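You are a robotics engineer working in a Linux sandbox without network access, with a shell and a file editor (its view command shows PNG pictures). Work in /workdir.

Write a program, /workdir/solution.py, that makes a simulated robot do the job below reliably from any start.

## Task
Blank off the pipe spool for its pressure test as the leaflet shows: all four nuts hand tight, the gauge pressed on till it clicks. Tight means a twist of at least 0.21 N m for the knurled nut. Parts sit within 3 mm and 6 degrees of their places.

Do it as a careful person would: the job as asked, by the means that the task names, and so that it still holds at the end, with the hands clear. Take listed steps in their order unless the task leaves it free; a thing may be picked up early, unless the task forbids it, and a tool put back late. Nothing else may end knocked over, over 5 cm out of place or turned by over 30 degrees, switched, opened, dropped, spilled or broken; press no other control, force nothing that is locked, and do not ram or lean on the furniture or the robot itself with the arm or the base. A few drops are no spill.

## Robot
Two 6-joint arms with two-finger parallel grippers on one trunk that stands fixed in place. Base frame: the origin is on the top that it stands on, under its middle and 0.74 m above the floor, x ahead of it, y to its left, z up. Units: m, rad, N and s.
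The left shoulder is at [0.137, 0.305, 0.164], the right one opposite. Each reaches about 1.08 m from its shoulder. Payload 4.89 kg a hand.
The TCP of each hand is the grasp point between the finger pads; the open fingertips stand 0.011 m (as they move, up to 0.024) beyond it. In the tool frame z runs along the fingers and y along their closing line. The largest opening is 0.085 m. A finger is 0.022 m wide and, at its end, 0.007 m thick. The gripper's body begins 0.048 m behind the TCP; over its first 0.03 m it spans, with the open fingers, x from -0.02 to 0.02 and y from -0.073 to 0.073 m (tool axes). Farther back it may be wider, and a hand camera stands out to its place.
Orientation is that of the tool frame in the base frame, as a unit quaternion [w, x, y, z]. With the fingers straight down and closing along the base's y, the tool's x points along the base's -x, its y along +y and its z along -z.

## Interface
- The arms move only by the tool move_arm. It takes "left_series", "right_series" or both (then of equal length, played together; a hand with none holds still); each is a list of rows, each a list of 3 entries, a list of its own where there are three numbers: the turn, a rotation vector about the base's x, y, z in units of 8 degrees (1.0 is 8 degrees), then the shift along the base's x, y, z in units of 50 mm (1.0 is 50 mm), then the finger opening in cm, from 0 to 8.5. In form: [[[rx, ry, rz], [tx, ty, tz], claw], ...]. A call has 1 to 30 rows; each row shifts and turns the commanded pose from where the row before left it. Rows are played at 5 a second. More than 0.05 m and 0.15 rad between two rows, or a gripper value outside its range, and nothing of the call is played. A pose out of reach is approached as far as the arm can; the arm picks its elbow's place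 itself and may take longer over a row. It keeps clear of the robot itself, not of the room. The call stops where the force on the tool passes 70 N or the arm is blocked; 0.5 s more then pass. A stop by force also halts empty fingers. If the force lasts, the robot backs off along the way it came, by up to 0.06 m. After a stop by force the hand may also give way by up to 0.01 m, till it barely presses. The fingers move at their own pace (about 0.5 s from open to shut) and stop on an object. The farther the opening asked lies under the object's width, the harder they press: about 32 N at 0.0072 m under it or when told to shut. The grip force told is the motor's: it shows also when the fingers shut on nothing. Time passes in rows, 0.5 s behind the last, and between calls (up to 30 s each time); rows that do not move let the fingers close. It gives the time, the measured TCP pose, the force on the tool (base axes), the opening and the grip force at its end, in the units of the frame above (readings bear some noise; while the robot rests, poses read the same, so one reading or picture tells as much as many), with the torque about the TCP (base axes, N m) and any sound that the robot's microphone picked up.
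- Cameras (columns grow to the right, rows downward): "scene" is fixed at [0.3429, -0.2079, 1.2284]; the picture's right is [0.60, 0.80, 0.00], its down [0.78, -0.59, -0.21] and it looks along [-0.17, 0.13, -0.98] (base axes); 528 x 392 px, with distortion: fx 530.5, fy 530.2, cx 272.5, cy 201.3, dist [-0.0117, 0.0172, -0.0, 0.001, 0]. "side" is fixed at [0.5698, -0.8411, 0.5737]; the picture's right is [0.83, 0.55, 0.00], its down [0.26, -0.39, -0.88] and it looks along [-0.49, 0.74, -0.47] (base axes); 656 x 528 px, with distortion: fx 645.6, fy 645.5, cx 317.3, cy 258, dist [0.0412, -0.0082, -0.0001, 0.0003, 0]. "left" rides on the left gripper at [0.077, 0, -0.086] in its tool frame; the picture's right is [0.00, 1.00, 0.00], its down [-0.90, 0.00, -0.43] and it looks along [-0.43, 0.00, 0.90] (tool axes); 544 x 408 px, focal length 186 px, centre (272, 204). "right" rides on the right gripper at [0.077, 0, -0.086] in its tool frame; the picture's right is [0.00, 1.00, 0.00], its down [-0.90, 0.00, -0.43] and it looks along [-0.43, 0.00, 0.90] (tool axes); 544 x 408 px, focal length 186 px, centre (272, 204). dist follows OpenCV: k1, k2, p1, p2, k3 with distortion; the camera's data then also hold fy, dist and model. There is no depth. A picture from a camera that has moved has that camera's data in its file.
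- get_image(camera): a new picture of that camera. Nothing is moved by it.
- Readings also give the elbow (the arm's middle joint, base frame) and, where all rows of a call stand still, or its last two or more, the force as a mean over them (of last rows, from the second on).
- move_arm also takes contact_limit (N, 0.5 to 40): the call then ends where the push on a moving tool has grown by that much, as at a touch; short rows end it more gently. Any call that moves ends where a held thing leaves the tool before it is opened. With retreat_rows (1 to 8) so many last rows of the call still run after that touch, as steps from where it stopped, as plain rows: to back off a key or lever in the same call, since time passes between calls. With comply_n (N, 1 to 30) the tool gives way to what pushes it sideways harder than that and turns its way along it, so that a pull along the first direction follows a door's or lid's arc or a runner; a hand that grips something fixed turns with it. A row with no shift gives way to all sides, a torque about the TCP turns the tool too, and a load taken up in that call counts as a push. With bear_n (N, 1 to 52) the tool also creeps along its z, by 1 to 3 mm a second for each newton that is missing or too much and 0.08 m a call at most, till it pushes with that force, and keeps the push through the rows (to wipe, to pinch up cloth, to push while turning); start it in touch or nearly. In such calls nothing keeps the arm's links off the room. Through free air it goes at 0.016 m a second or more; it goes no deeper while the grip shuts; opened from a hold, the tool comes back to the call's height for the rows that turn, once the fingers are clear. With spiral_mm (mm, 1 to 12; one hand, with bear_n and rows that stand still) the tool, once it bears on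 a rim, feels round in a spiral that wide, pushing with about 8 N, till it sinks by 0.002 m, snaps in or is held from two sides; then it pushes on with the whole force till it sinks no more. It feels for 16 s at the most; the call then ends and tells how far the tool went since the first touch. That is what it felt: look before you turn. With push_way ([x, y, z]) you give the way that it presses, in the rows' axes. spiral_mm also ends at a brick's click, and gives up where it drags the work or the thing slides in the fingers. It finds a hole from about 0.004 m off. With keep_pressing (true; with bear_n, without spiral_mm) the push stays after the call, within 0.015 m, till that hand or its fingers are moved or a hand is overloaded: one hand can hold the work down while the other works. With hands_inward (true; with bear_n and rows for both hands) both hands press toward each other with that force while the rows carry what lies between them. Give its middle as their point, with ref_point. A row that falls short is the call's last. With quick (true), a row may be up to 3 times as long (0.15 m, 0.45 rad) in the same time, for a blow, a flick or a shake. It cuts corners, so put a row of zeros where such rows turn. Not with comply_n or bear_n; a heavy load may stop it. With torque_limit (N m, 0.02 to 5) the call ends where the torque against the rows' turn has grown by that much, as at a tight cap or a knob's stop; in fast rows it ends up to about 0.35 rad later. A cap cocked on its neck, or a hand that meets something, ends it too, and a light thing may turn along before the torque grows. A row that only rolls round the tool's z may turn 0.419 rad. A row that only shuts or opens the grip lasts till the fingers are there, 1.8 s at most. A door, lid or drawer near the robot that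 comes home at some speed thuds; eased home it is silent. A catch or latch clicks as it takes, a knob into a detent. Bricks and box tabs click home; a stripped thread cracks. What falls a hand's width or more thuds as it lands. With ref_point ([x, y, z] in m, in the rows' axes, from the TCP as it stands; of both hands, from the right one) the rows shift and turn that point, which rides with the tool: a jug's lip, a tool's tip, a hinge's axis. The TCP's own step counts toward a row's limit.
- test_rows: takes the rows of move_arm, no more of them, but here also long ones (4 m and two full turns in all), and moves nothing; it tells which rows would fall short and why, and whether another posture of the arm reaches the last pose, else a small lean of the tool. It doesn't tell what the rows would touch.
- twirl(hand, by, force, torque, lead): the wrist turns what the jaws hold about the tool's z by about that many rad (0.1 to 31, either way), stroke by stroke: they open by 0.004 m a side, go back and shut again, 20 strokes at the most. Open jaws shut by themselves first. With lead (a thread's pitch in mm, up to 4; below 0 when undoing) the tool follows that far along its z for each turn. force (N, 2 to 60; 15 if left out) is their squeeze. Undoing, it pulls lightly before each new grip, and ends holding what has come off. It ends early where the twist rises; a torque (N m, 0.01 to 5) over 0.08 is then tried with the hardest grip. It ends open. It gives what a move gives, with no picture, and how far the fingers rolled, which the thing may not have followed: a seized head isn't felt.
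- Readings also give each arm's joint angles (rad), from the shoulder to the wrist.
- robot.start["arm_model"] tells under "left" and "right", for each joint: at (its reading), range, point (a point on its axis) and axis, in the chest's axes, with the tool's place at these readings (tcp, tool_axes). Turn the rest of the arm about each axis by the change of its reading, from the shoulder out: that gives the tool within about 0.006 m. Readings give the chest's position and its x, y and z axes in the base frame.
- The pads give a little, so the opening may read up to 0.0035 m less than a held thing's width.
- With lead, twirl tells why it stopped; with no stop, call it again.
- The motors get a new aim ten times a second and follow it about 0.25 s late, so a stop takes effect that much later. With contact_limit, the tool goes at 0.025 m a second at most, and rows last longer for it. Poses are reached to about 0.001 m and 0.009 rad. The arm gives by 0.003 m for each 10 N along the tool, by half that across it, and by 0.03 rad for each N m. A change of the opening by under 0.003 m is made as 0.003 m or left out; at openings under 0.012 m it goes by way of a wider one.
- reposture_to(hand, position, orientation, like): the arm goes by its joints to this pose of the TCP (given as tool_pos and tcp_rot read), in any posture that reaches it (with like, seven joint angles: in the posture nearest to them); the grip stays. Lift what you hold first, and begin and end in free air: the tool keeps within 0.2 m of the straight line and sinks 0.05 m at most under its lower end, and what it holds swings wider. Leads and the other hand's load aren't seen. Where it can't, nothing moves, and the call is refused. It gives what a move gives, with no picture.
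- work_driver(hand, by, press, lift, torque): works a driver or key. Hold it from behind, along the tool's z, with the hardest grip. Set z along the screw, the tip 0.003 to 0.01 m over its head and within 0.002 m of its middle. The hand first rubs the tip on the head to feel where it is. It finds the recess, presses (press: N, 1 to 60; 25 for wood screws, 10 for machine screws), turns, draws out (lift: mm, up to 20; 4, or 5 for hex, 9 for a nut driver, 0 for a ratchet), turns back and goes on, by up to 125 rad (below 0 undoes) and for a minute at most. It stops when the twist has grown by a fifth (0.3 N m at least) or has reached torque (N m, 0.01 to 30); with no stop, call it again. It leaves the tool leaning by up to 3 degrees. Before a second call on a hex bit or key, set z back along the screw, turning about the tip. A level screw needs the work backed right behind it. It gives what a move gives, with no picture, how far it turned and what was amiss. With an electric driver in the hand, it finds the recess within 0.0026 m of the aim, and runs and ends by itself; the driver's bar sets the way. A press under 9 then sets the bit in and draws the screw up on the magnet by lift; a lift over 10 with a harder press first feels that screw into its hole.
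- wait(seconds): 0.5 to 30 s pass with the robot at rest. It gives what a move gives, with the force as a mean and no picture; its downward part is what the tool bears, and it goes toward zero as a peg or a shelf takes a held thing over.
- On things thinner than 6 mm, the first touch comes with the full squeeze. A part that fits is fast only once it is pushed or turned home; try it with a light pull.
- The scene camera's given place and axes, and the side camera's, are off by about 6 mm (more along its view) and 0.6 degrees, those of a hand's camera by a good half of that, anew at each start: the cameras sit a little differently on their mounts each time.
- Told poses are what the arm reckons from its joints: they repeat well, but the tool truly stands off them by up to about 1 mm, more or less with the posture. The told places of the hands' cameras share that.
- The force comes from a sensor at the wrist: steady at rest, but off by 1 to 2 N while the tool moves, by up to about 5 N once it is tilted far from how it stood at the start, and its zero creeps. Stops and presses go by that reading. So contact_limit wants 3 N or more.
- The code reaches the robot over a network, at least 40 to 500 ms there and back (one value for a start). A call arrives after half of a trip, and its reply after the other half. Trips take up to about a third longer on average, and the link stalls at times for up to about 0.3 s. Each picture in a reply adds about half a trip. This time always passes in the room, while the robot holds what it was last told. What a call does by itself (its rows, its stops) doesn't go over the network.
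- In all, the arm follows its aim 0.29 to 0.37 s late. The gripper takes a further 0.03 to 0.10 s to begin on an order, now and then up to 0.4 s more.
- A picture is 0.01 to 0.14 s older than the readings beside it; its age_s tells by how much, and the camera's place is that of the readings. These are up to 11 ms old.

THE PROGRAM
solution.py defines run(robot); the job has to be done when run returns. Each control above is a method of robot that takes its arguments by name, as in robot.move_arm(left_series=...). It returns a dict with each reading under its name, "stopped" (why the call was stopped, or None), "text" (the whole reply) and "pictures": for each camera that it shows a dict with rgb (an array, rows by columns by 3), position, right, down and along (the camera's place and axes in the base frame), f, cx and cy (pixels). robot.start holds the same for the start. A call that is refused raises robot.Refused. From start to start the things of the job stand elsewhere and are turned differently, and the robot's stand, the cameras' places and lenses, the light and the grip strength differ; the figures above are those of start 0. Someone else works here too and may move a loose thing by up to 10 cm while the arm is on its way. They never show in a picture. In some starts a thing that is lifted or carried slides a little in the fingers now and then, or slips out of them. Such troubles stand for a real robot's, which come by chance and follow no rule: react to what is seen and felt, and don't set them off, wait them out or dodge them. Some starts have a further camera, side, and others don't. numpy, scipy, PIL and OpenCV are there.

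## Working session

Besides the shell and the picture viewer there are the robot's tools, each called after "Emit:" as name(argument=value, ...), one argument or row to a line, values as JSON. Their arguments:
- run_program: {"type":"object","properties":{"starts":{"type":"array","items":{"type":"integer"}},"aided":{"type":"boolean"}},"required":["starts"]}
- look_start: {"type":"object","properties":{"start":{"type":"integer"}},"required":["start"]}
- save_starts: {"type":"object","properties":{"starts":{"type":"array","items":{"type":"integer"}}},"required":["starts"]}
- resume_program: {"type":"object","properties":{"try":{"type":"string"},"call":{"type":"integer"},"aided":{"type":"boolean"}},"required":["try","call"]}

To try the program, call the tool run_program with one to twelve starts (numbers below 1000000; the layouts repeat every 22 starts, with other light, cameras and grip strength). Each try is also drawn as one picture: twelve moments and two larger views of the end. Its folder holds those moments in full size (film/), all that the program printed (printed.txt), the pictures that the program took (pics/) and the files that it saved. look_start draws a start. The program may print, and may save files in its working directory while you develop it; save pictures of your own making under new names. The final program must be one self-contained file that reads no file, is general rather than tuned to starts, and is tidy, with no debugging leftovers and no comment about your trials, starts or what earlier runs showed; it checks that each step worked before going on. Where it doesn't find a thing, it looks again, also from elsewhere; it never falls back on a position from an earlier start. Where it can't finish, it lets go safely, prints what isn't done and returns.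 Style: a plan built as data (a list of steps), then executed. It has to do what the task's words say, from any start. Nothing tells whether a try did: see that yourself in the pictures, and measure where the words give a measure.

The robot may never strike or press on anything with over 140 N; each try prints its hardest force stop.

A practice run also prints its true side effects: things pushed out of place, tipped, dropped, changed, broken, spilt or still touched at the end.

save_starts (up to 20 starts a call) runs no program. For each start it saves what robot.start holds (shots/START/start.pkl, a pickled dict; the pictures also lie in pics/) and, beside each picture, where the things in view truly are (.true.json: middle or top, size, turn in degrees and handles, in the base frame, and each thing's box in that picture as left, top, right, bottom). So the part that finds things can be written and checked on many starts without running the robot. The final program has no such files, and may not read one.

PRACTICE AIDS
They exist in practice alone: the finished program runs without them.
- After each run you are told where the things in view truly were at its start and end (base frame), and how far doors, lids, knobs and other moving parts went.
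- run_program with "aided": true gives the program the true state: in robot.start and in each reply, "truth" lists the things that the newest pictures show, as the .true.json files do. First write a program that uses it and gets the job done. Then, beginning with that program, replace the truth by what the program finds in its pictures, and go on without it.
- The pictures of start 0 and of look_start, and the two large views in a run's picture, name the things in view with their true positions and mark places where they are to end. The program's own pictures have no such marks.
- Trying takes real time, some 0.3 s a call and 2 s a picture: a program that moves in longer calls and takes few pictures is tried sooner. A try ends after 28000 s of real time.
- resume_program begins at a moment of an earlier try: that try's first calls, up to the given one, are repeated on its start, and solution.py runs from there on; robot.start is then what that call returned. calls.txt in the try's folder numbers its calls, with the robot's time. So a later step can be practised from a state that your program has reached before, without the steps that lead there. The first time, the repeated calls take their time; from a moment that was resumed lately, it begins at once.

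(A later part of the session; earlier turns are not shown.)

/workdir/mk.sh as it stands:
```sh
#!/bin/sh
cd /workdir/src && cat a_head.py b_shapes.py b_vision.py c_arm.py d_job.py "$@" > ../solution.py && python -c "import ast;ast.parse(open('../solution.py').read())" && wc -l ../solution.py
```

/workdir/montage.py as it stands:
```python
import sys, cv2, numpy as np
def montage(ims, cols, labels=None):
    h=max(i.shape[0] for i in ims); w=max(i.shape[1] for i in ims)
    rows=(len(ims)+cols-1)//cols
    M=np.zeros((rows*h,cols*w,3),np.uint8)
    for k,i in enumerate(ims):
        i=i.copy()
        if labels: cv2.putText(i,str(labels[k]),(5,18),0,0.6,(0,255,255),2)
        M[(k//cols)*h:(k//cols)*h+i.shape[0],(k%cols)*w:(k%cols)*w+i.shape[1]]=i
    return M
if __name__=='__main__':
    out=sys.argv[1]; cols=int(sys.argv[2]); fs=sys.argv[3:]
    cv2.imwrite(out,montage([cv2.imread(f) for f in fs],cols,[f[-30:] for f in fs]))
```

```bash
cd /workdir && sed -n 228,275p src/d_job.py; ./mk.sh x_dev.py
```

```text
            self.survey(side, kind, again=lap >= 3)
        if not self.known(kind):
            raise Trouble(f"no loose {kind.shape.name} is in view")
        thing = min(self.known(kind), key=lambda thing: apart(thing.middle, self.arm.spool.pos))
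        self.take_up(np.sign(thing.middle[1]) if abs(thing.middle[1]) > 0.06 and thing.pos[2] < 0.06 else 0)
        return thing

    def vantages(self, thing, height, asides, yaw):
        """Poses from which to look at the thing; those that turn the hand or hide the thing cost more."""
        posts = self.posts(but=thing)
        for turn, aside in product(self.arm.yaws(thing.middle, yaw, 0.35), asides):
            pose = Pose(at_height(thing.middle + aside * heading(turn + TAU / 4), height), turn)
            sight = np.linspace(pose.pos + pose.rot @ (0.077, 0.0, -0.086), thing.middle + 0.02 * UP, 15)
            yield pose, 0.3 * abs(turn - yaw) + 4 * float(ramp(clearance(sight, posts).min(), 0.012, -0.005))

    def close_up(self, kind, thing):
        """The thing as two near views show it."""
        for _ in range(3):
            yaw = min(self.grips(kind, thing), key=lambda pair: pair[1] + 0.05 * abs(pair[0].yaw - self.arm.aim.yaw)
                      + crowding(self.arm.gaps([pair[0]], kind.opening, self.posts(but=thing))))[0].yaw
            top = thing.hull()[:, 2].max()
            hover = max(top + 0.045, thing.middle[2] + 0.075)
            views = [self.look_from(self.vantages(thing, height, asides, yaw), max(kind.opening, 0.06))
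                     for height, asides in ((max(hover + 0.04, 0.19), (-0.05, 0.05)), (hover, (0.0,)))]
            self.loose.remove(thing)
            level = 0.0 if thing.hull()[:, 2].min() < 0.06 else thing.hull()[:, 2].min()
            seen = [one for one in self.scan(views, at_height(thing.middle, level), np.array([0.04, 0.04, 0.0]), kind)
                    if one.shape is kind.shape and rate(one, views[1:])[0] > 0.5 * kind.proof]
            if not seen:
                self.phantoms = self.phantoms[-3:] + [thing] * (thing.score < 1.5 * kind.proof)
                raise Trouble(f"the {kind.shape.name} is not where it was")
            thing, before = min(seen, key=lambda one: apart(one.middle, thing.middle)), thing
            if apart(thing.middle, before.middle) < 0.015:
                break
        return thing

    # Picking up

    def grips(self, kind, thing):
        """Poses, with their costs, in which the fingers close level and square to the thing's axis."""
        lowest = thing.hull()[:, 2].min()
        floor = lowest if lowest > 0.06 else BOARD * (lowest > BOARD / 2)
        tips = hand_balls(kind.width)
        if np.sin(thing.tilt) > 0.08:
            yaws = self.arm.yaws(thing.middle, np.arctan2(thing.axis[1], thing.axis[0]), TAU / 2)
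        elif kind.period:
            yaws = self.arm.yaws(thing.middle, thing.yaw, min(kind.period, TAU / 2))
        else:
1453 ../solution.py
```

```bash
cd /workdir && cat src/b_shapes.py src/b_vision.py
```

```text
# ---------------------------------------------------------------- the parts

GREY, BRASS, RED, GREEN, BLACK, WHITE = range(6)
BOLT_CIRCLE = [0.05 * heading(angle) for angle in np.radians([45, 225, 135, 315])]


@dataclass
class Tube:
    """A ring or a rod from low to high along its axis; with inner == outer, a hole."""
    low: float
    high: float
    outer: float
    inner: float = 0.0
    tint: int = GREY
    foot: tuple = (0.0, 0.0, 0.0)
    level: bool = False             # its axis is the part's x, not its z
    thin: bool = False              # its flank shows only from well to the side

    @property
    def axes(self):
        return np.eye(3)[[1, 2, 0]] if self.level else np.eye(3)

    def ring(self, radius, along, spacing):
        """Points round the axis, and their tangents."""
        count = int(np.clip(TAU * radius / spacing, 12, 48))
        turn = np.arange(count)[:, None] * TAU / count
        first, second, axis = self.axes
        return (self.foot + along * axis + radius * (np.cos(turn) * first + np.sin(turn) * second),
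                np.cos(turn) * second - np.sin(turn) * first)

    def hull(self, margin=0.0):
        return np.concatenate([self.ring(self.outer + margin, along, 0.01)[0] for along in (self.low, self.high)])


class Shape:
    """A part as a set of tubes; its origin is the middle of its foot, its axis z."""

    def __init__(self, name, middle, tubes, spacing=0.003):
        self.name, self.middle, self.tubes, self.spacing = name, middle, tubes, spacing
        self.rims = [{along: [tube.ring(radius, along, spacing) for radius in {tube.outer, tube.inner} if radius]
                      for along in (tube.low, tube.high)} for tube in tubes]
        solid = [tube for tube in tubes if tube.inner < tube.outer]
        skins = [(tube.ring(radius, along, 2 * spacing)[0], tube.tint) for tube in solid
                 for radius, along in {((tube.outer + tube.inner) / 2, tube.low),
                                       ((tube.outer + tube.inner) / 2, tube.high),
                                       (tube.outer, (tube.low + tube.high) / 2)}]
        self.skin = np.concatenate([points for points, _ in skins])
        self.tints = np.concatenate([np.full(len(points), tint) for points, tint in skins])
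        self.radius = max(tube.outer for tube in tubes)
        self.axes = np.array([tube.axes for tube in solid])
        self.feet = np.array([tube.foot for tube in solid])
        self.sizes = np.array([(t.low, t.high, t.outer, t.inner) for t in solid]) + [2e-4, -2e-4, -2e-4, 2e-4]

    def outline(self, eye):
        """Points and tangents of the rims and flanks that are seen from this place."""
        lines = []
        for tube, rims in zip(self.tubes, self.rims):
            first, second, axis = tube.axes
            a, b, c = tube.axes @ (eye - tube.foot)
            aside = np.hypot(a, b)
            if tube.thin and (tube.high - tube.low) * aside < 0.017 * (aside ** 2 + c ** 2):
                lines += rims[tube.high if c > 0 else tube.low]
                continue
            lines += sum(rims.values(), [])
            along = np.arange(tube.low + self.spacing / 2, tube.high - 0.001, self.spacing)[:, None]
            for side in (-1, 1) if aside > tube.outer > tube.inner else ():
                turn = np.arctan2(b, a) + side * np.arccos(tube.outer / aside)
                lines.append((tube.foot + along * axis + tube.outer * (np.cos(turn) * first + np.sin(turn) * second),
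                              np.tile(axis, (len(along), 1))))
        points, tangents = (np.concatenate(column) for column in zip(*lines))
        seen = ~self.hides(points, eye)
        return points[seen], tangents[seen]

    def facing(self, eye):
        """Points of the surface that are seen from this place, and their tints."""
        seen = ~self.hides(self.skin, eye)
        return self.skin[seen], self.tints[seen]

    def hides(self, points, eye):
        """Which of the points lie behind a tube."""
        start = np.einsum("tij,ptj->ipt", self.axes, points[:, None] - self.feet)
        way = np.einsum("tij,tj->it", self.axes, eye - self.feet)[:, None] - start + 1e-9
        low, high, outer, inner = self.sizes.T
        a, b, c = (way[:2] ** 2).sum(0), (way[:2] * start[:2]).sum(0), (start[:2] ** 2).sum(0)
        root = np.sqrt(np.maximum(b * b - a * (c - outer ** 2), 0))
        ends = (low - start[2]) / way[2], (high - start[2]) / way[2]
        enter = np.maximum(np.maximum(np.minimum(*ends), (-b - root) / a), 0)
        leave = np.minimum(np.minimum(np.maximum(*ends), (-b + root) / a), 1)
        widest = np.maximum(*(a * t * t + 2 * b * t + c for t in (enter, leave)))
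        return ((enter < leave) & (low < high) & ((widest > inner ** 2) | (inner < 0.001))).any(axis=1)


SPOOL = Shape("spool", 0.081, [
    Tube(0.0813, 0.0813, 0.0211, tint=BLACK), Tube(0.079, 0.081, 0.040, thin=True), Tube(0.067, 0.079, 0.065),
    *(Tube(0.080, 0.114, 0.0058, foot=stud) for stud in BOLT_CIRCLE)])
COVERED_SPOOL = Shape("spool", 0.096, [
    Tube(0.084, 0.096, 0.065, tint=RED), Tube(0.096, 0.1135, 0.012), Tube(0.1135, 0.130, 0.0057),
    Tube(0.130, 0.130, 0.0024), *(Tube(0.096, 0.114, 0.0058, foot=stud) for stud in BOLT_CIRCLE)])
GASKET = Shape("gasket", 0.0015, [Tube(0.0, 0.0025, 0.043, 0.0245, GREEN, thin=True)])
COVER = Shape("cover", 0.021, [
    Tube(0.0, 0.012, 0.065, tint=RED), Tube(0.012, 0.0295, 0.012), Tube(0.0295, 0.046, 0.0057),
    Tube(0.046, 0.046, 0.0024, tint=BLACK),
    *(Tube(0.012, 0.012, 0.0064, 0.0064, foot=hole) for hole in BOLT_CIRCLE)])
WASHER = Shape("washer", 0.0025, [Tube(0.0, 0.005, 0.015, 0.0061, thin=True)])
NUT = Shape("nut", 0.017, [
    Tube(0.0, 0.011, 0.010, tint=BRASS), Tube(0.011, 0.0235, 0.0148, tint=BRASS),
    Tube(0.0, 0.0, 0.006, tint=BLACK), Tube(0.024, 0.024, 0.006, tint=BLACK)])
GAUGE = Shape("gauge", 0.0705, [
    Tube(-0.0128, 0.0128, 0.0305, foot=(0, 0, 0.0705), level=True),
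    Tube(0.0139, 0.0139, 0.028, tint=WHITE, foot=(0, 0, 0.0705), level=True),
    Tube(0.0015, 0.034, 0.012, tint=BRASS), Tube(0.034, 0.042, 0.006, tint=BRASS)])
PEG = Shape("peg", 0.008, [Tube(0.001, 0.010, 0.0094), Tube(0.016, 0.016, 0.0036)])


@dataclass(eq=False)
class Thing:
    """A part at a pose, and how well the pictures bear that out."""
    shape: Shape
    pos: np.ndarray
    rot: np.ndarray = field(default_factory=lambda: np.eye(3))
    score: float = 0.0

    @property
    def axis(self):
        return self.rot[:, 2]

    @property
    def middle(self):
        return self.pos + self.shape.middle * self.axis

    @property
    def tilt(self):
        return float(np.arccos(np.clip(self.axis[2], -1, 1)))

    @property
    def yaw(self):
        return float(np.arctan2(self.rot[1, 0], self.rot[0, 0]))

    def world(self, points):
        return self.pos + points @ self.rot.T

    def local(self, points):
        return (points - self.pos) @ self.rot

    def moved(self, shift, turn=(0.0, 0.0, 0.0)):
        """Shifted, and turned about its middle."""
        rot = spin(turn) @ self.rot
        return replace(self, pos=self.middle + shift - self.shape.middle * rot[:, 2], rot=rot)

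    def carried(self, pos, rot):
        """The same thing, were its frame of reference put at this pose."""
        return replace(self, pos=pos + rot @ self.pos, rot=rot @ self.rot)

    def hull(self):
        return self.world(np.concatenate([tube.hull() for tube in self.shape.tubes]))

    def posts(self):
        """The thing as upright obstacles: x, y, radius, top, lean."""
        posts = []
        for tube in self.shape.tubes:
            low, high = np.split(self.world(tube.hull()), 2)
            if abs(self.rot[2] @ tube.axes[2]) > 0.97:
                posts.append((*(low + high).mean(0)[:2] / 2, tube.outer, max(*low[:, 2], *high[:, 2]), 0.0))
            else:
                posts += [(x, y, 0.002, z, 0.0) for x, y, z in np.concatenate([low, (low + high) / 2, high])]
        return posts


# ---------------------------------------------------------------- seeing

HAND_ROW = 305          # below this row of a picture there is only the hand
EDGE_FLOOR = 0.05       # weaker edges fade out
LENS_SPREAD = np.array([0.004] * 3 + [0.006] * 3)
TILE = 0.08
NO_SHIFT = np.zeros((1, 3))


def ramp(value, low, high):
    return np.clip((value - low) / (high - low), 0, 1)


def sample(image, pixels, zoom=1):
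    """The image at these pixels; zero outside it."""
    grid = ((pixels + 0.5) * zoom - 0.5).astype(np.float32).reshape(-1, *pixels.shape[-2:])
    values = cv2.remap(image, grid, None, cv2.INTER_LINEAR) if grid.size else np.zeros(0)
    return values.reshape(pixels.shape[:-1] + image.shape[2:])


def doubled(normals):
    x, y = normals.T
    return np.stack([x * x - y * y, 2 * x * y], axis=1)


def lattice(low, high, step):
    xs, ys = (np.arange(a, b + step / 2, step) for a, b in zip(low[:2], high[:2]))
    return np.array([(x, y, 0.0) for x in xs for y in ys])


def freedom(*sizes):
    """Likely shifts along, and turns about, the base's axes."""
    return np.diag(sizes)[np.array(sizes) > 0]


class View:
    """A hand camera's picture, as maps of edges and of colours."""

    def __init__(self, picture, lens, hand):
        self.told_eye = np.array(picture["position"], float)
        self.told_axes = np.array([picture[name] for name in ("right", "down", "along")], float)
        self.focal, self.centre = picture["f"], np.array([picture["cx"], picture["cy"]]) - 0.5
        self.correct(lens)
        rgb = np.asarray(picture["rgb"][:HAND_ROW], np.float32) + 4
        self.edges, self.ridges = self.edge_maps(rgb)
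        self.colours = self.colour_maps(rgb)
        self.screen = np.full(rgb.shape[:2], 2.0, np.float32)      # the depth of what stands in the way
        for centre, radius in zip(hand[:, :3], hand[:, 3]):
            if self.depth(centre) > 0.045:
                self.cover(centre + (radius + 0.001) * Tube(0, 0, 1).ring(1, 0, 0.5)[0] @ self.axes)

    def correct(self, lens):
        """Allow for the camera sitting shifted and turned on its mount."""
        self.eye = self.told_eye + lens[:3] @ self.told_axes
        self.axes = spin(lens[3:]) @ self.told_axes

    def cover(self, points):
        shade = np.full_like(self.screen, 2.0)
        cv2.fillConvexPoly(shade, cv2.convexHull(self.project(points).round().astype(np.int32)),
                           float(self.depth(points).mean()))
        self.screen = np.minimum(self.screen, shade)

    def behind(self, things):
        """The same view, knowing that these things hide what lies behind them."""
        view = copy(self)
        for thing in things:
            for tube in thing.shape.tubes:
                points = thing.world(tube.hull(0.001))
                if tube.low < tube.high and view.depth(points).min() > 0.02:
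                    view.cover(points)
        return view

    @staticmethod
    def edge_maps(rgb):
        """Edge energy by doubled direction: as it is, and relative to the strongest edge near by."""
        fine = cv2.resize(np.sqrt(rgb / np.median(rgb)), None, fx=2, fy=2, interpolation=cv2.INTER_CUBIC)
        fine = cv2.GaussianBlur(fine, (0, 0), 1.0)
        dx, dy = (cv2.Sobel(fine, -1, *order, scale=0.25) for order in ((1, 0), (0, 1)))
        xx, yy, xy = (np.einsum("ijk,ijk->ij", a, b) for a, b in ((dx, dx), (dy, dy), (dx, dy)))
        edges = np.dstack([xx - yy, 2 * xy])
        return edges, edges / (cv2.dilate(xx + yy, np.ones((5, 5))) + EDGE_FLOOR ** 2)[..., None]

    @staticmethod
    def colour_maps(rgb):
        """How well each pixel fits each tint, with the grey bench as the measure."""
        pixels = rgb[::4, ::4].reshape(-1, 3)
        plain = pixels[(pixels.min(1) > 0.7 * pixels.max(1)) & (pixels.sum(1) > np.median(pixels.sum(1)))]
        balanced = cv2.GaussianBlur(rgb, (0, 0), 0.7) / np.median(plain if len(plain) > 99 else pixels, axis=0)
        r, g, b = np.moveaxis(balanced, 2, 0)
        top, least = np.maximum(np.maximum(r, g), b), np.minimum(np.minimum(r, g), b)
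        grey = ramp(least / top, 0.65, 0.82)
        return [grey, ramp(b / r, 0.6, 0.48) * ramp(g / r, 0.48, 0.58), ramp(np.maximum(g, b) / r, 0.62, 0.48),
                ramp(g / np.maximum(r, b), 1.1, 1.25), ramp(top, 0.8, 0.45), grey * ramp(least, 0.4, 0.65)]

    def depth(self, points):
        return (points - self.eye) @ self.axes[2]

    def project(self, points):
        local = (points - self.eye) @ self.axes.T
        return self.centre + self.focal * local[..., :2] / np.maximum(local[..., 2:], 0.01)

    def locate(self, points, shifts=NO_SHIFT):
        """The pixels of the points for each shift, and whether nothing stands before them."""
        local = (((points - self.eye) @ self.axes.T).astype(np.float32)
                 + (shifts @ self.axes.T).astype(np.float32)[:, None])
        pixels = self.centre.astype(np.float32) + self.focal * local[..., :2] / np.maximum(local[..., 2:], 0.01)
        return pixels, sample(self.screen, pixels) > np.maximum(local[..., 2], 0.01)

    def outline(self, thing):
        """The outline that the thing turns to the camera: points in its own frame, and normals."""
        points, tangents = thing.shape.outline(thing.local(self.eye))
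        along = self.project(thing.world(points + 1e-4 * tangents)) - self.project(thing.world(points))
        return points, along[:, ::-1] * [1, -1] / (np.linalg.norm(along, axis=1)[:, None] + 1e-12)

    def evidence(self, thing, shifts):
        """For each shift: support and weight of the edges in four directions, and of each tint."""
        points, normals = self.outline(thing)
        some = slice(None, None, 1 if len(shifts) == 1 else len(points) // 70 + 1)
        pixels, free = self.locate(thing.world(points[some]), shifts)
        ways = doubled(normals[some])
        fits = np.einsum("spk,pk->sp", sample(self.ridges, pixels, 2), ways.astype(np.float32))
        shares = (1 + np.hstack([ways, -ways])) / len(ways)
        skin, tints = thing.shape.facing(thing.local(self.eye))
        some = slice(None, None, 1 if len(shifts) == 1 else len(skin) // 40 + 1)
        pixels, clear = self.locate(thing.world(skin[some]), shifts)
        kinds = tints[some, None] == np.unique(thing.shape.tints)
        tinted = np.zeros(clear.shape)
        for tint in set(tints[some]):
            tinted[:, tints[some] == tint] = sample(self.colours[tint], pixels[:, tints[some] == tint])
        return (fits * free) @ shares, free @ shares, (tinted * clear) @ kinds, clear @ (1.0 * kinds)

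    def match(self, thing, reach):
        """Outline points with the nearest good edge of each: points, pixels, normals, weights."""
        points, normals = self.outline(thing)
        (pixels,), (free,) = self.locate(thing.world(points))
        steps = np.arange(-reach - 0.5, reach + 0.6, 0.5)
        energy = (sample(self.edges, pixels[:, None] + steps[:, None] * normals[:, None], 2)
                  * doubled(normals)[:, None]).sum(-1)
        strength = np.sqrt(np.maximum(energy, 0))
        before, here, after = strength[:, :-2], strength[:, 1:-1], strength[:, 2:]
        worth = (here > before) * (here >= after) * here / (here + EDGE_FLOOR)
        best = np.arange(len(points)), (worth * np.exp(-(steps[1:-1] / reach) ** 2)).argmax(1)
        bend = np.minimum(before[best] - 2 * here[best] + after[best], -1e-9)
        offsets = steps[1:-1][best[1]] + np.clip(0.25 * (before[best] - after[best]) / bend, -0.3, 0.3)
        return points, pixels + offsets[:, None] * normals, normals, worth[best] ** 2 * free


def rate(thing, views, shifts=NO_SHIFT):
    """How well the pictures bear the thing out, from 0 to 1, for each shift of it."""
    edges, in_view, colours, bare = (sum(terms) for terms in zip(*(view.evidence(thing, shifts) for view in views)))
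    edge = edges / (in_view + 0.05)
    colour = ((colours + 0.5) / (bare + 1)).prod(1) ** (1 / bare.shape[1])
    return (0.75 * edge.min(1) + 0.25 * edge.mean(1)) * colour * ramp(in_view.mean(1) / len(views), 0.1, 0.45)


def descend(posed, views, matches, guess, reach):
    """A few robust Gauss-Newton steps; each unknown is counted in units of its likely size."""
    def misses(amounts):
        thing = posed(amounts)
        return np.concatenate([((view.project(thing.world(points)) - pixels) * normals).sum(1)
                               for view, (points, pixels, normals, _) in zip(views, matches)])

    weights = np.concatenate([match[3] for match in matches])
    for _ in range(3):
        miss = misses(guess)
        slope = np.array([(misses(guess + step) - miss) / 1e-3 for step in 1e-3 * np.eye(len(guess))])
        pull = slope * weights / (1 + (miss / (0.25 * reach)) ** 2)
        guess = guess - np.linalg.solve(pull @ slope.T + np.eye(len(guess)), pull @ miss + guess)
    return guess


def fit(thing, views, ways, reaches=(3.0, 2.0, 1.5, 1.5)):
    """Lay the thing's outline on the edges.  Each row of ways is a likely shift and turn."""
    def posed(amounts):
        change = amounts @ ways
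        return thing.moved(change[:3], change[3:])

    guess = np.zeros(len(ways))
    for reach in reaches:
        guess = descend(posed, views, [view.match(posed(guess), reach) for view in views], guess, reach)
    return replace(posed(guess), score=float(rate(posed(guess), views)[0]))


def search(rests, views, low, high, tries=20):
    """The things that the views show between these corners, best first, starting from these poses."""
    peaks = []
    counts = np.ceil((high - low)[:2] / TILE)
    size = (high - low)[:2] / counts
    shifts = lattice(-size / 2, size / 2, 0.002)
    for tile in lattice((0.5, 0.5), counts - 0.5, 1.0):
        for rest in rests:
            thing = rest.moved(low + np.append(tile[:2] * size, 0.0))
            scores = rate(thing, views, shifts).reshape(len(np.unique(shifts[:, 0])), -1)
            for index in np.flatnonzero((scores == maximum_filter(scores, 11)) & (scores > 0.04)):
                peaks.append((scores.flat[index], thing, shifts[index]))
    tried = []
    for _, thing, shift in sorted(peaks, key=lambda peak: -peak[0]):
        if sum(apart(thing.middle + shift, other.middle) < 0.012 for other in tried) < 4 + len(rests) // 8:
            tried.append(thing.moved(shift))
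        if len(tried) == tries:
            break
    return distinct(sorted((settled(thing, views) for thing in tried), key=lambda thing: -thing.score))


def distinct(things):
    """Of things that stand in each other's place, only the first."""
    kept = []
    for thing in things:
        if all(apart(thing.middle, other.middle) > max(0.015, thing.shape.radius) for other in kept):
            kept.append(thing)
    return kept


def settled(thing, views):
    """The best pose near this one; it keeps its height and tilt unless the pictures clearly say otherwise."""
    firm = fit(thing, views, freedom(0.003, 0.003, 0.0003, 0, 0, 0.1))
    loose = fit(thing, views, freedom(0.003, 0.003, 0.004, 0.15, 0.15, 0.1))
    return max(firm, replace(loose, score=0.88 * loose.score), key=lambda one: one.score)


def nudged(thing, view, span=0.012):
    """The thing where this one picture shows it, if that is near by."""
    shifts = lattice((-span, -span), (span, span), 0.001)
    return fit(thing.moved(shifts[rate(thing, [view], shifts).argmax()]), [view],
               freedom(0.003, 0.003, 0.004, 0.01, 0.01, 0.03))


def calibrate(spool, views):
    """From several views of the spool: how the camera sits on its mount, and the spool's place."""
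    def posed(amounts):
        for view in views:
            view.correct(amounts[:6] * LENS_SPREAD)
        return spool.moved(np.append(0.01 * amounts[6:8], 0.0), UP * 0.05 * amounts[8])

    guess = np.zeros(9)
    seen = [nudged(posed(guess), view) for view in views]
    for reach in (9.0, 4.0, 2.0, 1.5):
        guess = descend(posed, views, [view.match(thing, 1.5) for view, thing in zip(views, seen)], guess, reach)
        seen = [posed(guess)] * len(views)
    return guess[:6] * LENS_SPREAD, replace(seen[0], score=float(rate(seen[0], views)[0]))


def resting(shape, heights, tilts=(0,), turns=(0,), twists=(0,)):
    """Poses at the origin: the middle at each height, tilted (degrees) toward each turn, twisted before."""
    poses = []
    for height, tilt, twist in product(heights, tilts, twists):
        for turn in turns if tilt % 180 or twist == twists[0] else ():
            rot = Rotation.from_euler("zyz", [twist, tilt, turn], degrees=True).as_matrix()
            poses.append(Thing(shape, UP * height - shape.middle * rot[:, 2], rot))
    return poses


def in_fingers(thing, view, tool):
    """The held thing as the picture shows it: slid across the pads, or swung between them too."""
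    def best(turns, depths, sizes):
        shifts = np.array([a * x + b * z for a in np.arange(-0.009, 0.0091, 0.0006) for b in depths])
        swung = [thing.moved(spin(turn) @ lever - lever, turn) for turn in np.radians(turns) @ tool.rot.T]
        scores = np.array([rate(one, [view], shifts) for one in swung])
        ways = np.kron(np.eye(2), tool.rot.T) * np.array(sizes)[:, None]
        return max((fit(swung[k].moved(shifts[scores[k].argmax()]), [view], ways, (2.0, 1.5, 1.2))
                    for k in np.argsort(-scores.max(1))[:3]), key=lambda one: one.score)

    x, y, z = tool.rot.T
    lever = y * (y @ (thing.middle - tool.pos))
    firm = best([(0, 0, 0)], [0.0], [0.0015, 0.0008, 0.0004, 0.012, 0.012, 0.02])
    if thing.shape.radius < 0.02:
        loose, margin = best([(0, twist, 0) for twist in range(-20, 21, 4)], [0.0],
                             [0.002, 0.0007, 0.0002, 0.02, 0.05, 0.03]), 1.7
    else:
        droops = (-20, -10, 0, 10, 20) if np.linalg.norm(lever) > 0.02 else (0,)
        loose, margin = best([(droop, twist, 0) for droop in droops for twist in range(-55, 56, 5)],
                             [0.0, 0.004, 0.008], [0.002, 0.001, 0.002, 0.04, 0.05, 0.03]), 1.35
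    if loose.score > margin * firm.score:
        return loose
    slide = firm.middle - thing.middle
    return firm.moved(-0.5 * slide) if np.linalg.norm(slide) < 0.002 else firm


def side_nipple(spool, view):
    """For each side of the spool: how plainly a brass nipple shows there."""
    def brass(points, quarter):
        (pixels,), (free,) = view.locate(spool.world(np.array(points) @ spin(UP * quarter * TAU / 4).T))
        return (sample(view.colours[BRASS], pixels) * free).max()

    on = [(x, 0.0, 0.038) for x in (0.057, 0.060, 0.063, 0.066)]
    off = [(0.066, -0.013, 0.038), (0.066, 0.013, 0.038), (0.078, 0.0, 0.038)]
    return np.array([max(0.0, brass(on, quarter) - brass(off, quarter)) ** 2 for quarter in range(4)])
```

```bash
cd /workdir && sed -n 275,305p src/d_job.py; cat lab.py ed.py; ls runs | tail -30
```

```text
        else:
            yaws = self.arm.yaws(thing.middle, 0.0, 0.13 if thing.tilt < 0.1 else 0.35)
        for yaw in yaws:
            tilt = np.arctan2(thing.axis @ heading(yaw), thing.axis[2]) if thing.tilt > 0.08 else 0.0
            pitches = {float(np.clip(tilt, *PITCH_RANGE)), *(np.radians(range(-30, 66, 5)) if tilt else ())}
            for pitch, side in product(pitches, (-1, 1) if kind.aside else (1,)):
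                pose = pitched(yaw, pitch)
                pose.pos = thing.middle + pose.rot @ (0.0, side * kind.aside, -kind.depth)
                lowest_tip = (pose.pos[2] + tips[:, :3] @ pose.rot[2] - tips[:, 3]).min()
                cost = pitch_cost(pitch) + setting_down(tilt - pitch)[0] + 0.5 * (pitch != tilt)
                if kind.aside:      # the gasket's stand is square to the spool, and its rails are in the way
                    cost += 6 * np.sin(2 * (yaw - self.arm.spool.yaw)) ** 2
                cost += 4 * sum(apart(pose.pos, miss.pos) < 0.01 and abs(wrap(yaw - miss.yaw, TAU / 2)) < 0.4
                                for miss in self.missed)
                yield pose.shifted(UP * max(0.0, floor + 0.0012 - lowest_tip)), cost

    def pick(self, kind):
        thing = self.close_up(kind, self.find(kind))
        arm, others = self.arm, self.posts(but=thing)
        grip = self.choose(self.grips(kind, thing), kind.opening, others)
        hover = grip.shifted(UP * (thing.hull()[:, 2].max() - thing.middle[2] + 0.035))
        if apart(hover.pos, arm.aim.pos) > 0.05 or arm.gaps(arm.path([hover], 0.01), arm.claw, others).min() < 0.003:
            arm.travel(hover, kind.opening, self.posts())
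        arm.move(hover, claw=kind.opening)
        arm.settle(hover)
        self.missed.append(grip)
        self.loose.remove(thing)
        if arm.feel(grip.pos[2], 5.0):
            if arm.pose.pos[2] > grip.pos[2] + 0.004:
                raise Trouble(f"the hand met something on its way down to the {kind.shape.name}")
            arm.move(arm.aim.at(arm.pose.pos[2] + 0.001))
import sys; sys.path.insert(0,'/workdir')
exec(''.join(open('/workdir/src/'+f).read() for f in ('a_head.py','b_shapes.py','b_vision.py','c_arm.py','d_job.py')))
from data import *
from montage import montage
import pickle, time
DROPS=['018_start%d'%s for s in (22,23,24,25,27,29,31,33,35,36,40,42)]
def mkview(l,lens=np.zeros(6)):
    b=hand_balls(l['gap']); b[:,:3]=l['pos']+b[:,:3]@l['rot'].T
    v=View(l['cam'],lens,b); v.l=l; return v
def spool_of(run):
    s=int(run.split('start')[1])%22
    return np.array((.1,-.08,0) if s in (0,7,16,19) else (.15,-.08,0) if s in (2,3,4,6,14) else (.15,.08,0))
def draw(v,things,z=4,half=None,others=(),col=(0,255,0)):
    im=cv2.resize(v.l['cam']['rgb'][:,:,::-1],None,fx=z,fy=z,interpolation=cv2.INTER_CUBIC)
    for t in things:
        p,n=v.outline(t); (px,),(ok,)=v.locate(t.world(p))
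        for u,o in zip(px,ok): cv2.circle(im,tuple(int(round(((a+.5)*z-.5)*4)) for a in u),4,col if o else (255,0,0),-1,cv2.LINE_AA,2)
    if half:
        c=v.project(things[0].middle); im=cv2.getRectSubPix(im,(2*half*z,2*half*z),tuple(float(round((a+.5)*z)) +.5 for a in c))
    return im
def save(ims,cols,labels=None,out='v/a.png'): cv2.imwrite('/workdir/'+out,montage(ims,cols,labels))
def free(*s): return np.diag(s)[np.array(s)>0]
np.set_printoptions(precision=2,suppress=True,linewidth=200)
import os
LENS=pickle.load(open('/workdir/lens.pkl','rb')) if os.path.exists('/workdir/lens.pkl') else {}
def cview(l): return mkview(l,LENS[l['run'],l['side']])
CEN={'gasket':.0015,'cover':.023,'washer':.0025,'nut':.012,'gauge':.051}
SH={'gasket':GASKET,'cover':COVER,'washer':WASHER,'nut':NUT,'gauge':GAUGE}
def true_things(l,name):
    return [t for t in l['truth'] if name in t['name']]
def from_truth(t,name):
    y=np.radians(t['yaw'])-(np.pi/2 if name=='gauge' else 0)
    return Thing(SH[name],np.array(t['centre'])-UP*CEN[name],spin(UP*y))
def rimstats(samples):
    from collections import defaultdict
    D=defaultdict(list)
    for v,t in samples:
        m=v.match(t,2.0); P,PX,N,W=m; r=((PX-v.project(t.world(P)))*N).sum(1)
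        px=v.project(t.world(P))
        for i,tb in enumerate(t.shape.tubes):
            q=(P-tb.foot)@tb.axes.T; rad=np.hypot(q[:,0],q[:,1]); rd=(q*[1,1,0]/(rad[:,None]+1e-9))@tb.axes
            jr=((v.project(t.world(P+1e-3*rd))-px)*N).sum(1); jz=((v.project(t.world(P+1e-3*tb.axes[2]))-px)*N).sum(1)
            for R in {tb.outer,tb.inner}-{0}:
                on=abs(rad-R)<1e-6
                for nm,sel in (('z=%.4f'%tb.low,abs(q[:,2]-tb.low)<1e-6),('z=%.4f'%tb.high,abs(q[:,2]-tb.high)<1e-6),('limb %.4f'%tb.low,(q[:,2]>tb.low+1e-6)&(q[:,2]<tb.high-1e-6))):
                    k=on&sel
                    if k.any(): D['R=%.4f %s'%(R,nm)].append(np.c_[jr[k],jz[k],r[k],W[k]])
    for k,a in sorted(D.items()):
        a=np.concatenate(a); w=a[:,3]; x=np.zeros(2)
        for _ in range(8):
            ww=w/(1+((a[:,2]-a[:,:2]@x)/.4)**2); x=np.linalg.solve((a[:,:2].T*ww)@a[:,:2]+1e-3*ww.sum()*np.eye(2)+1e-9*np.eye(2),(a[:,:2].T*ww)@a[:,2])
        print('  %-26s n/view %5.1f  w %.2f  dR %+.2f dz %+.2f  mad %.2f px'%(k,len(a)/len(samples),w.mean(),*x,np.median(abs(a[:,2]-a[:,:2]@x)[w>0.05])))
OFF=pickle.load(open('/workdir/off.pkl','rb')) if os.path.exists('/workdir/off.pkl') else {}
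def logs(run):
    L=pickle.load(open(f'/workdir/runs/{run}/log.pkl','rb'))
    fs=[f for f in glob.glob(f'/workdir/runs/{run}/pics/*.png') if not f.split('/')[-1].startswith('000_')]
    fs.sort(key=lambda f:int(f.split('/')[-1].split('_')[0]))
    for l,f in zip(L,fs): l['file']=f; l['run']=run
    return L[:len(fs)]
def lv(l):
    if 'rgb' not in l['cam']:
        l['cam']['rgb']=cv2.imread(l['file'])[:,:,::-1].copy(); assert int(l['cam']['rgb'].astype(int).sum())==l['sum']
    return mkview(l,l['lens'])
def sub(path,*pairs):
    s=open(path).read()
    for a,b in zip(pairs[::2],pairs[1::2]):
        assert s.count(a)==1,(s.count(a),a)
        s=s.replace(a,b)
    open(path,'w').write(s)
def between(path,a,b,new):
    s=open(path).read(); i=s.index(a); j=s.index(b,i) if b else len(s)
    open(path,'w').write(s[:i]+new+s[j:])
016_start10
016_start14
016_start17
016_start3
017_start11
017_start12
017_start15
017_start16
017_start19
017_start2
017_start4
017_start5
017_start6
017_start7
017_start8
017_start9
018_start22
018_start23
018_start24
018_start25
018_start27
018_start29
018_start31
018_start33
018_start35
018_start36
018_start40
018_start42
019_start0
019_start1
```

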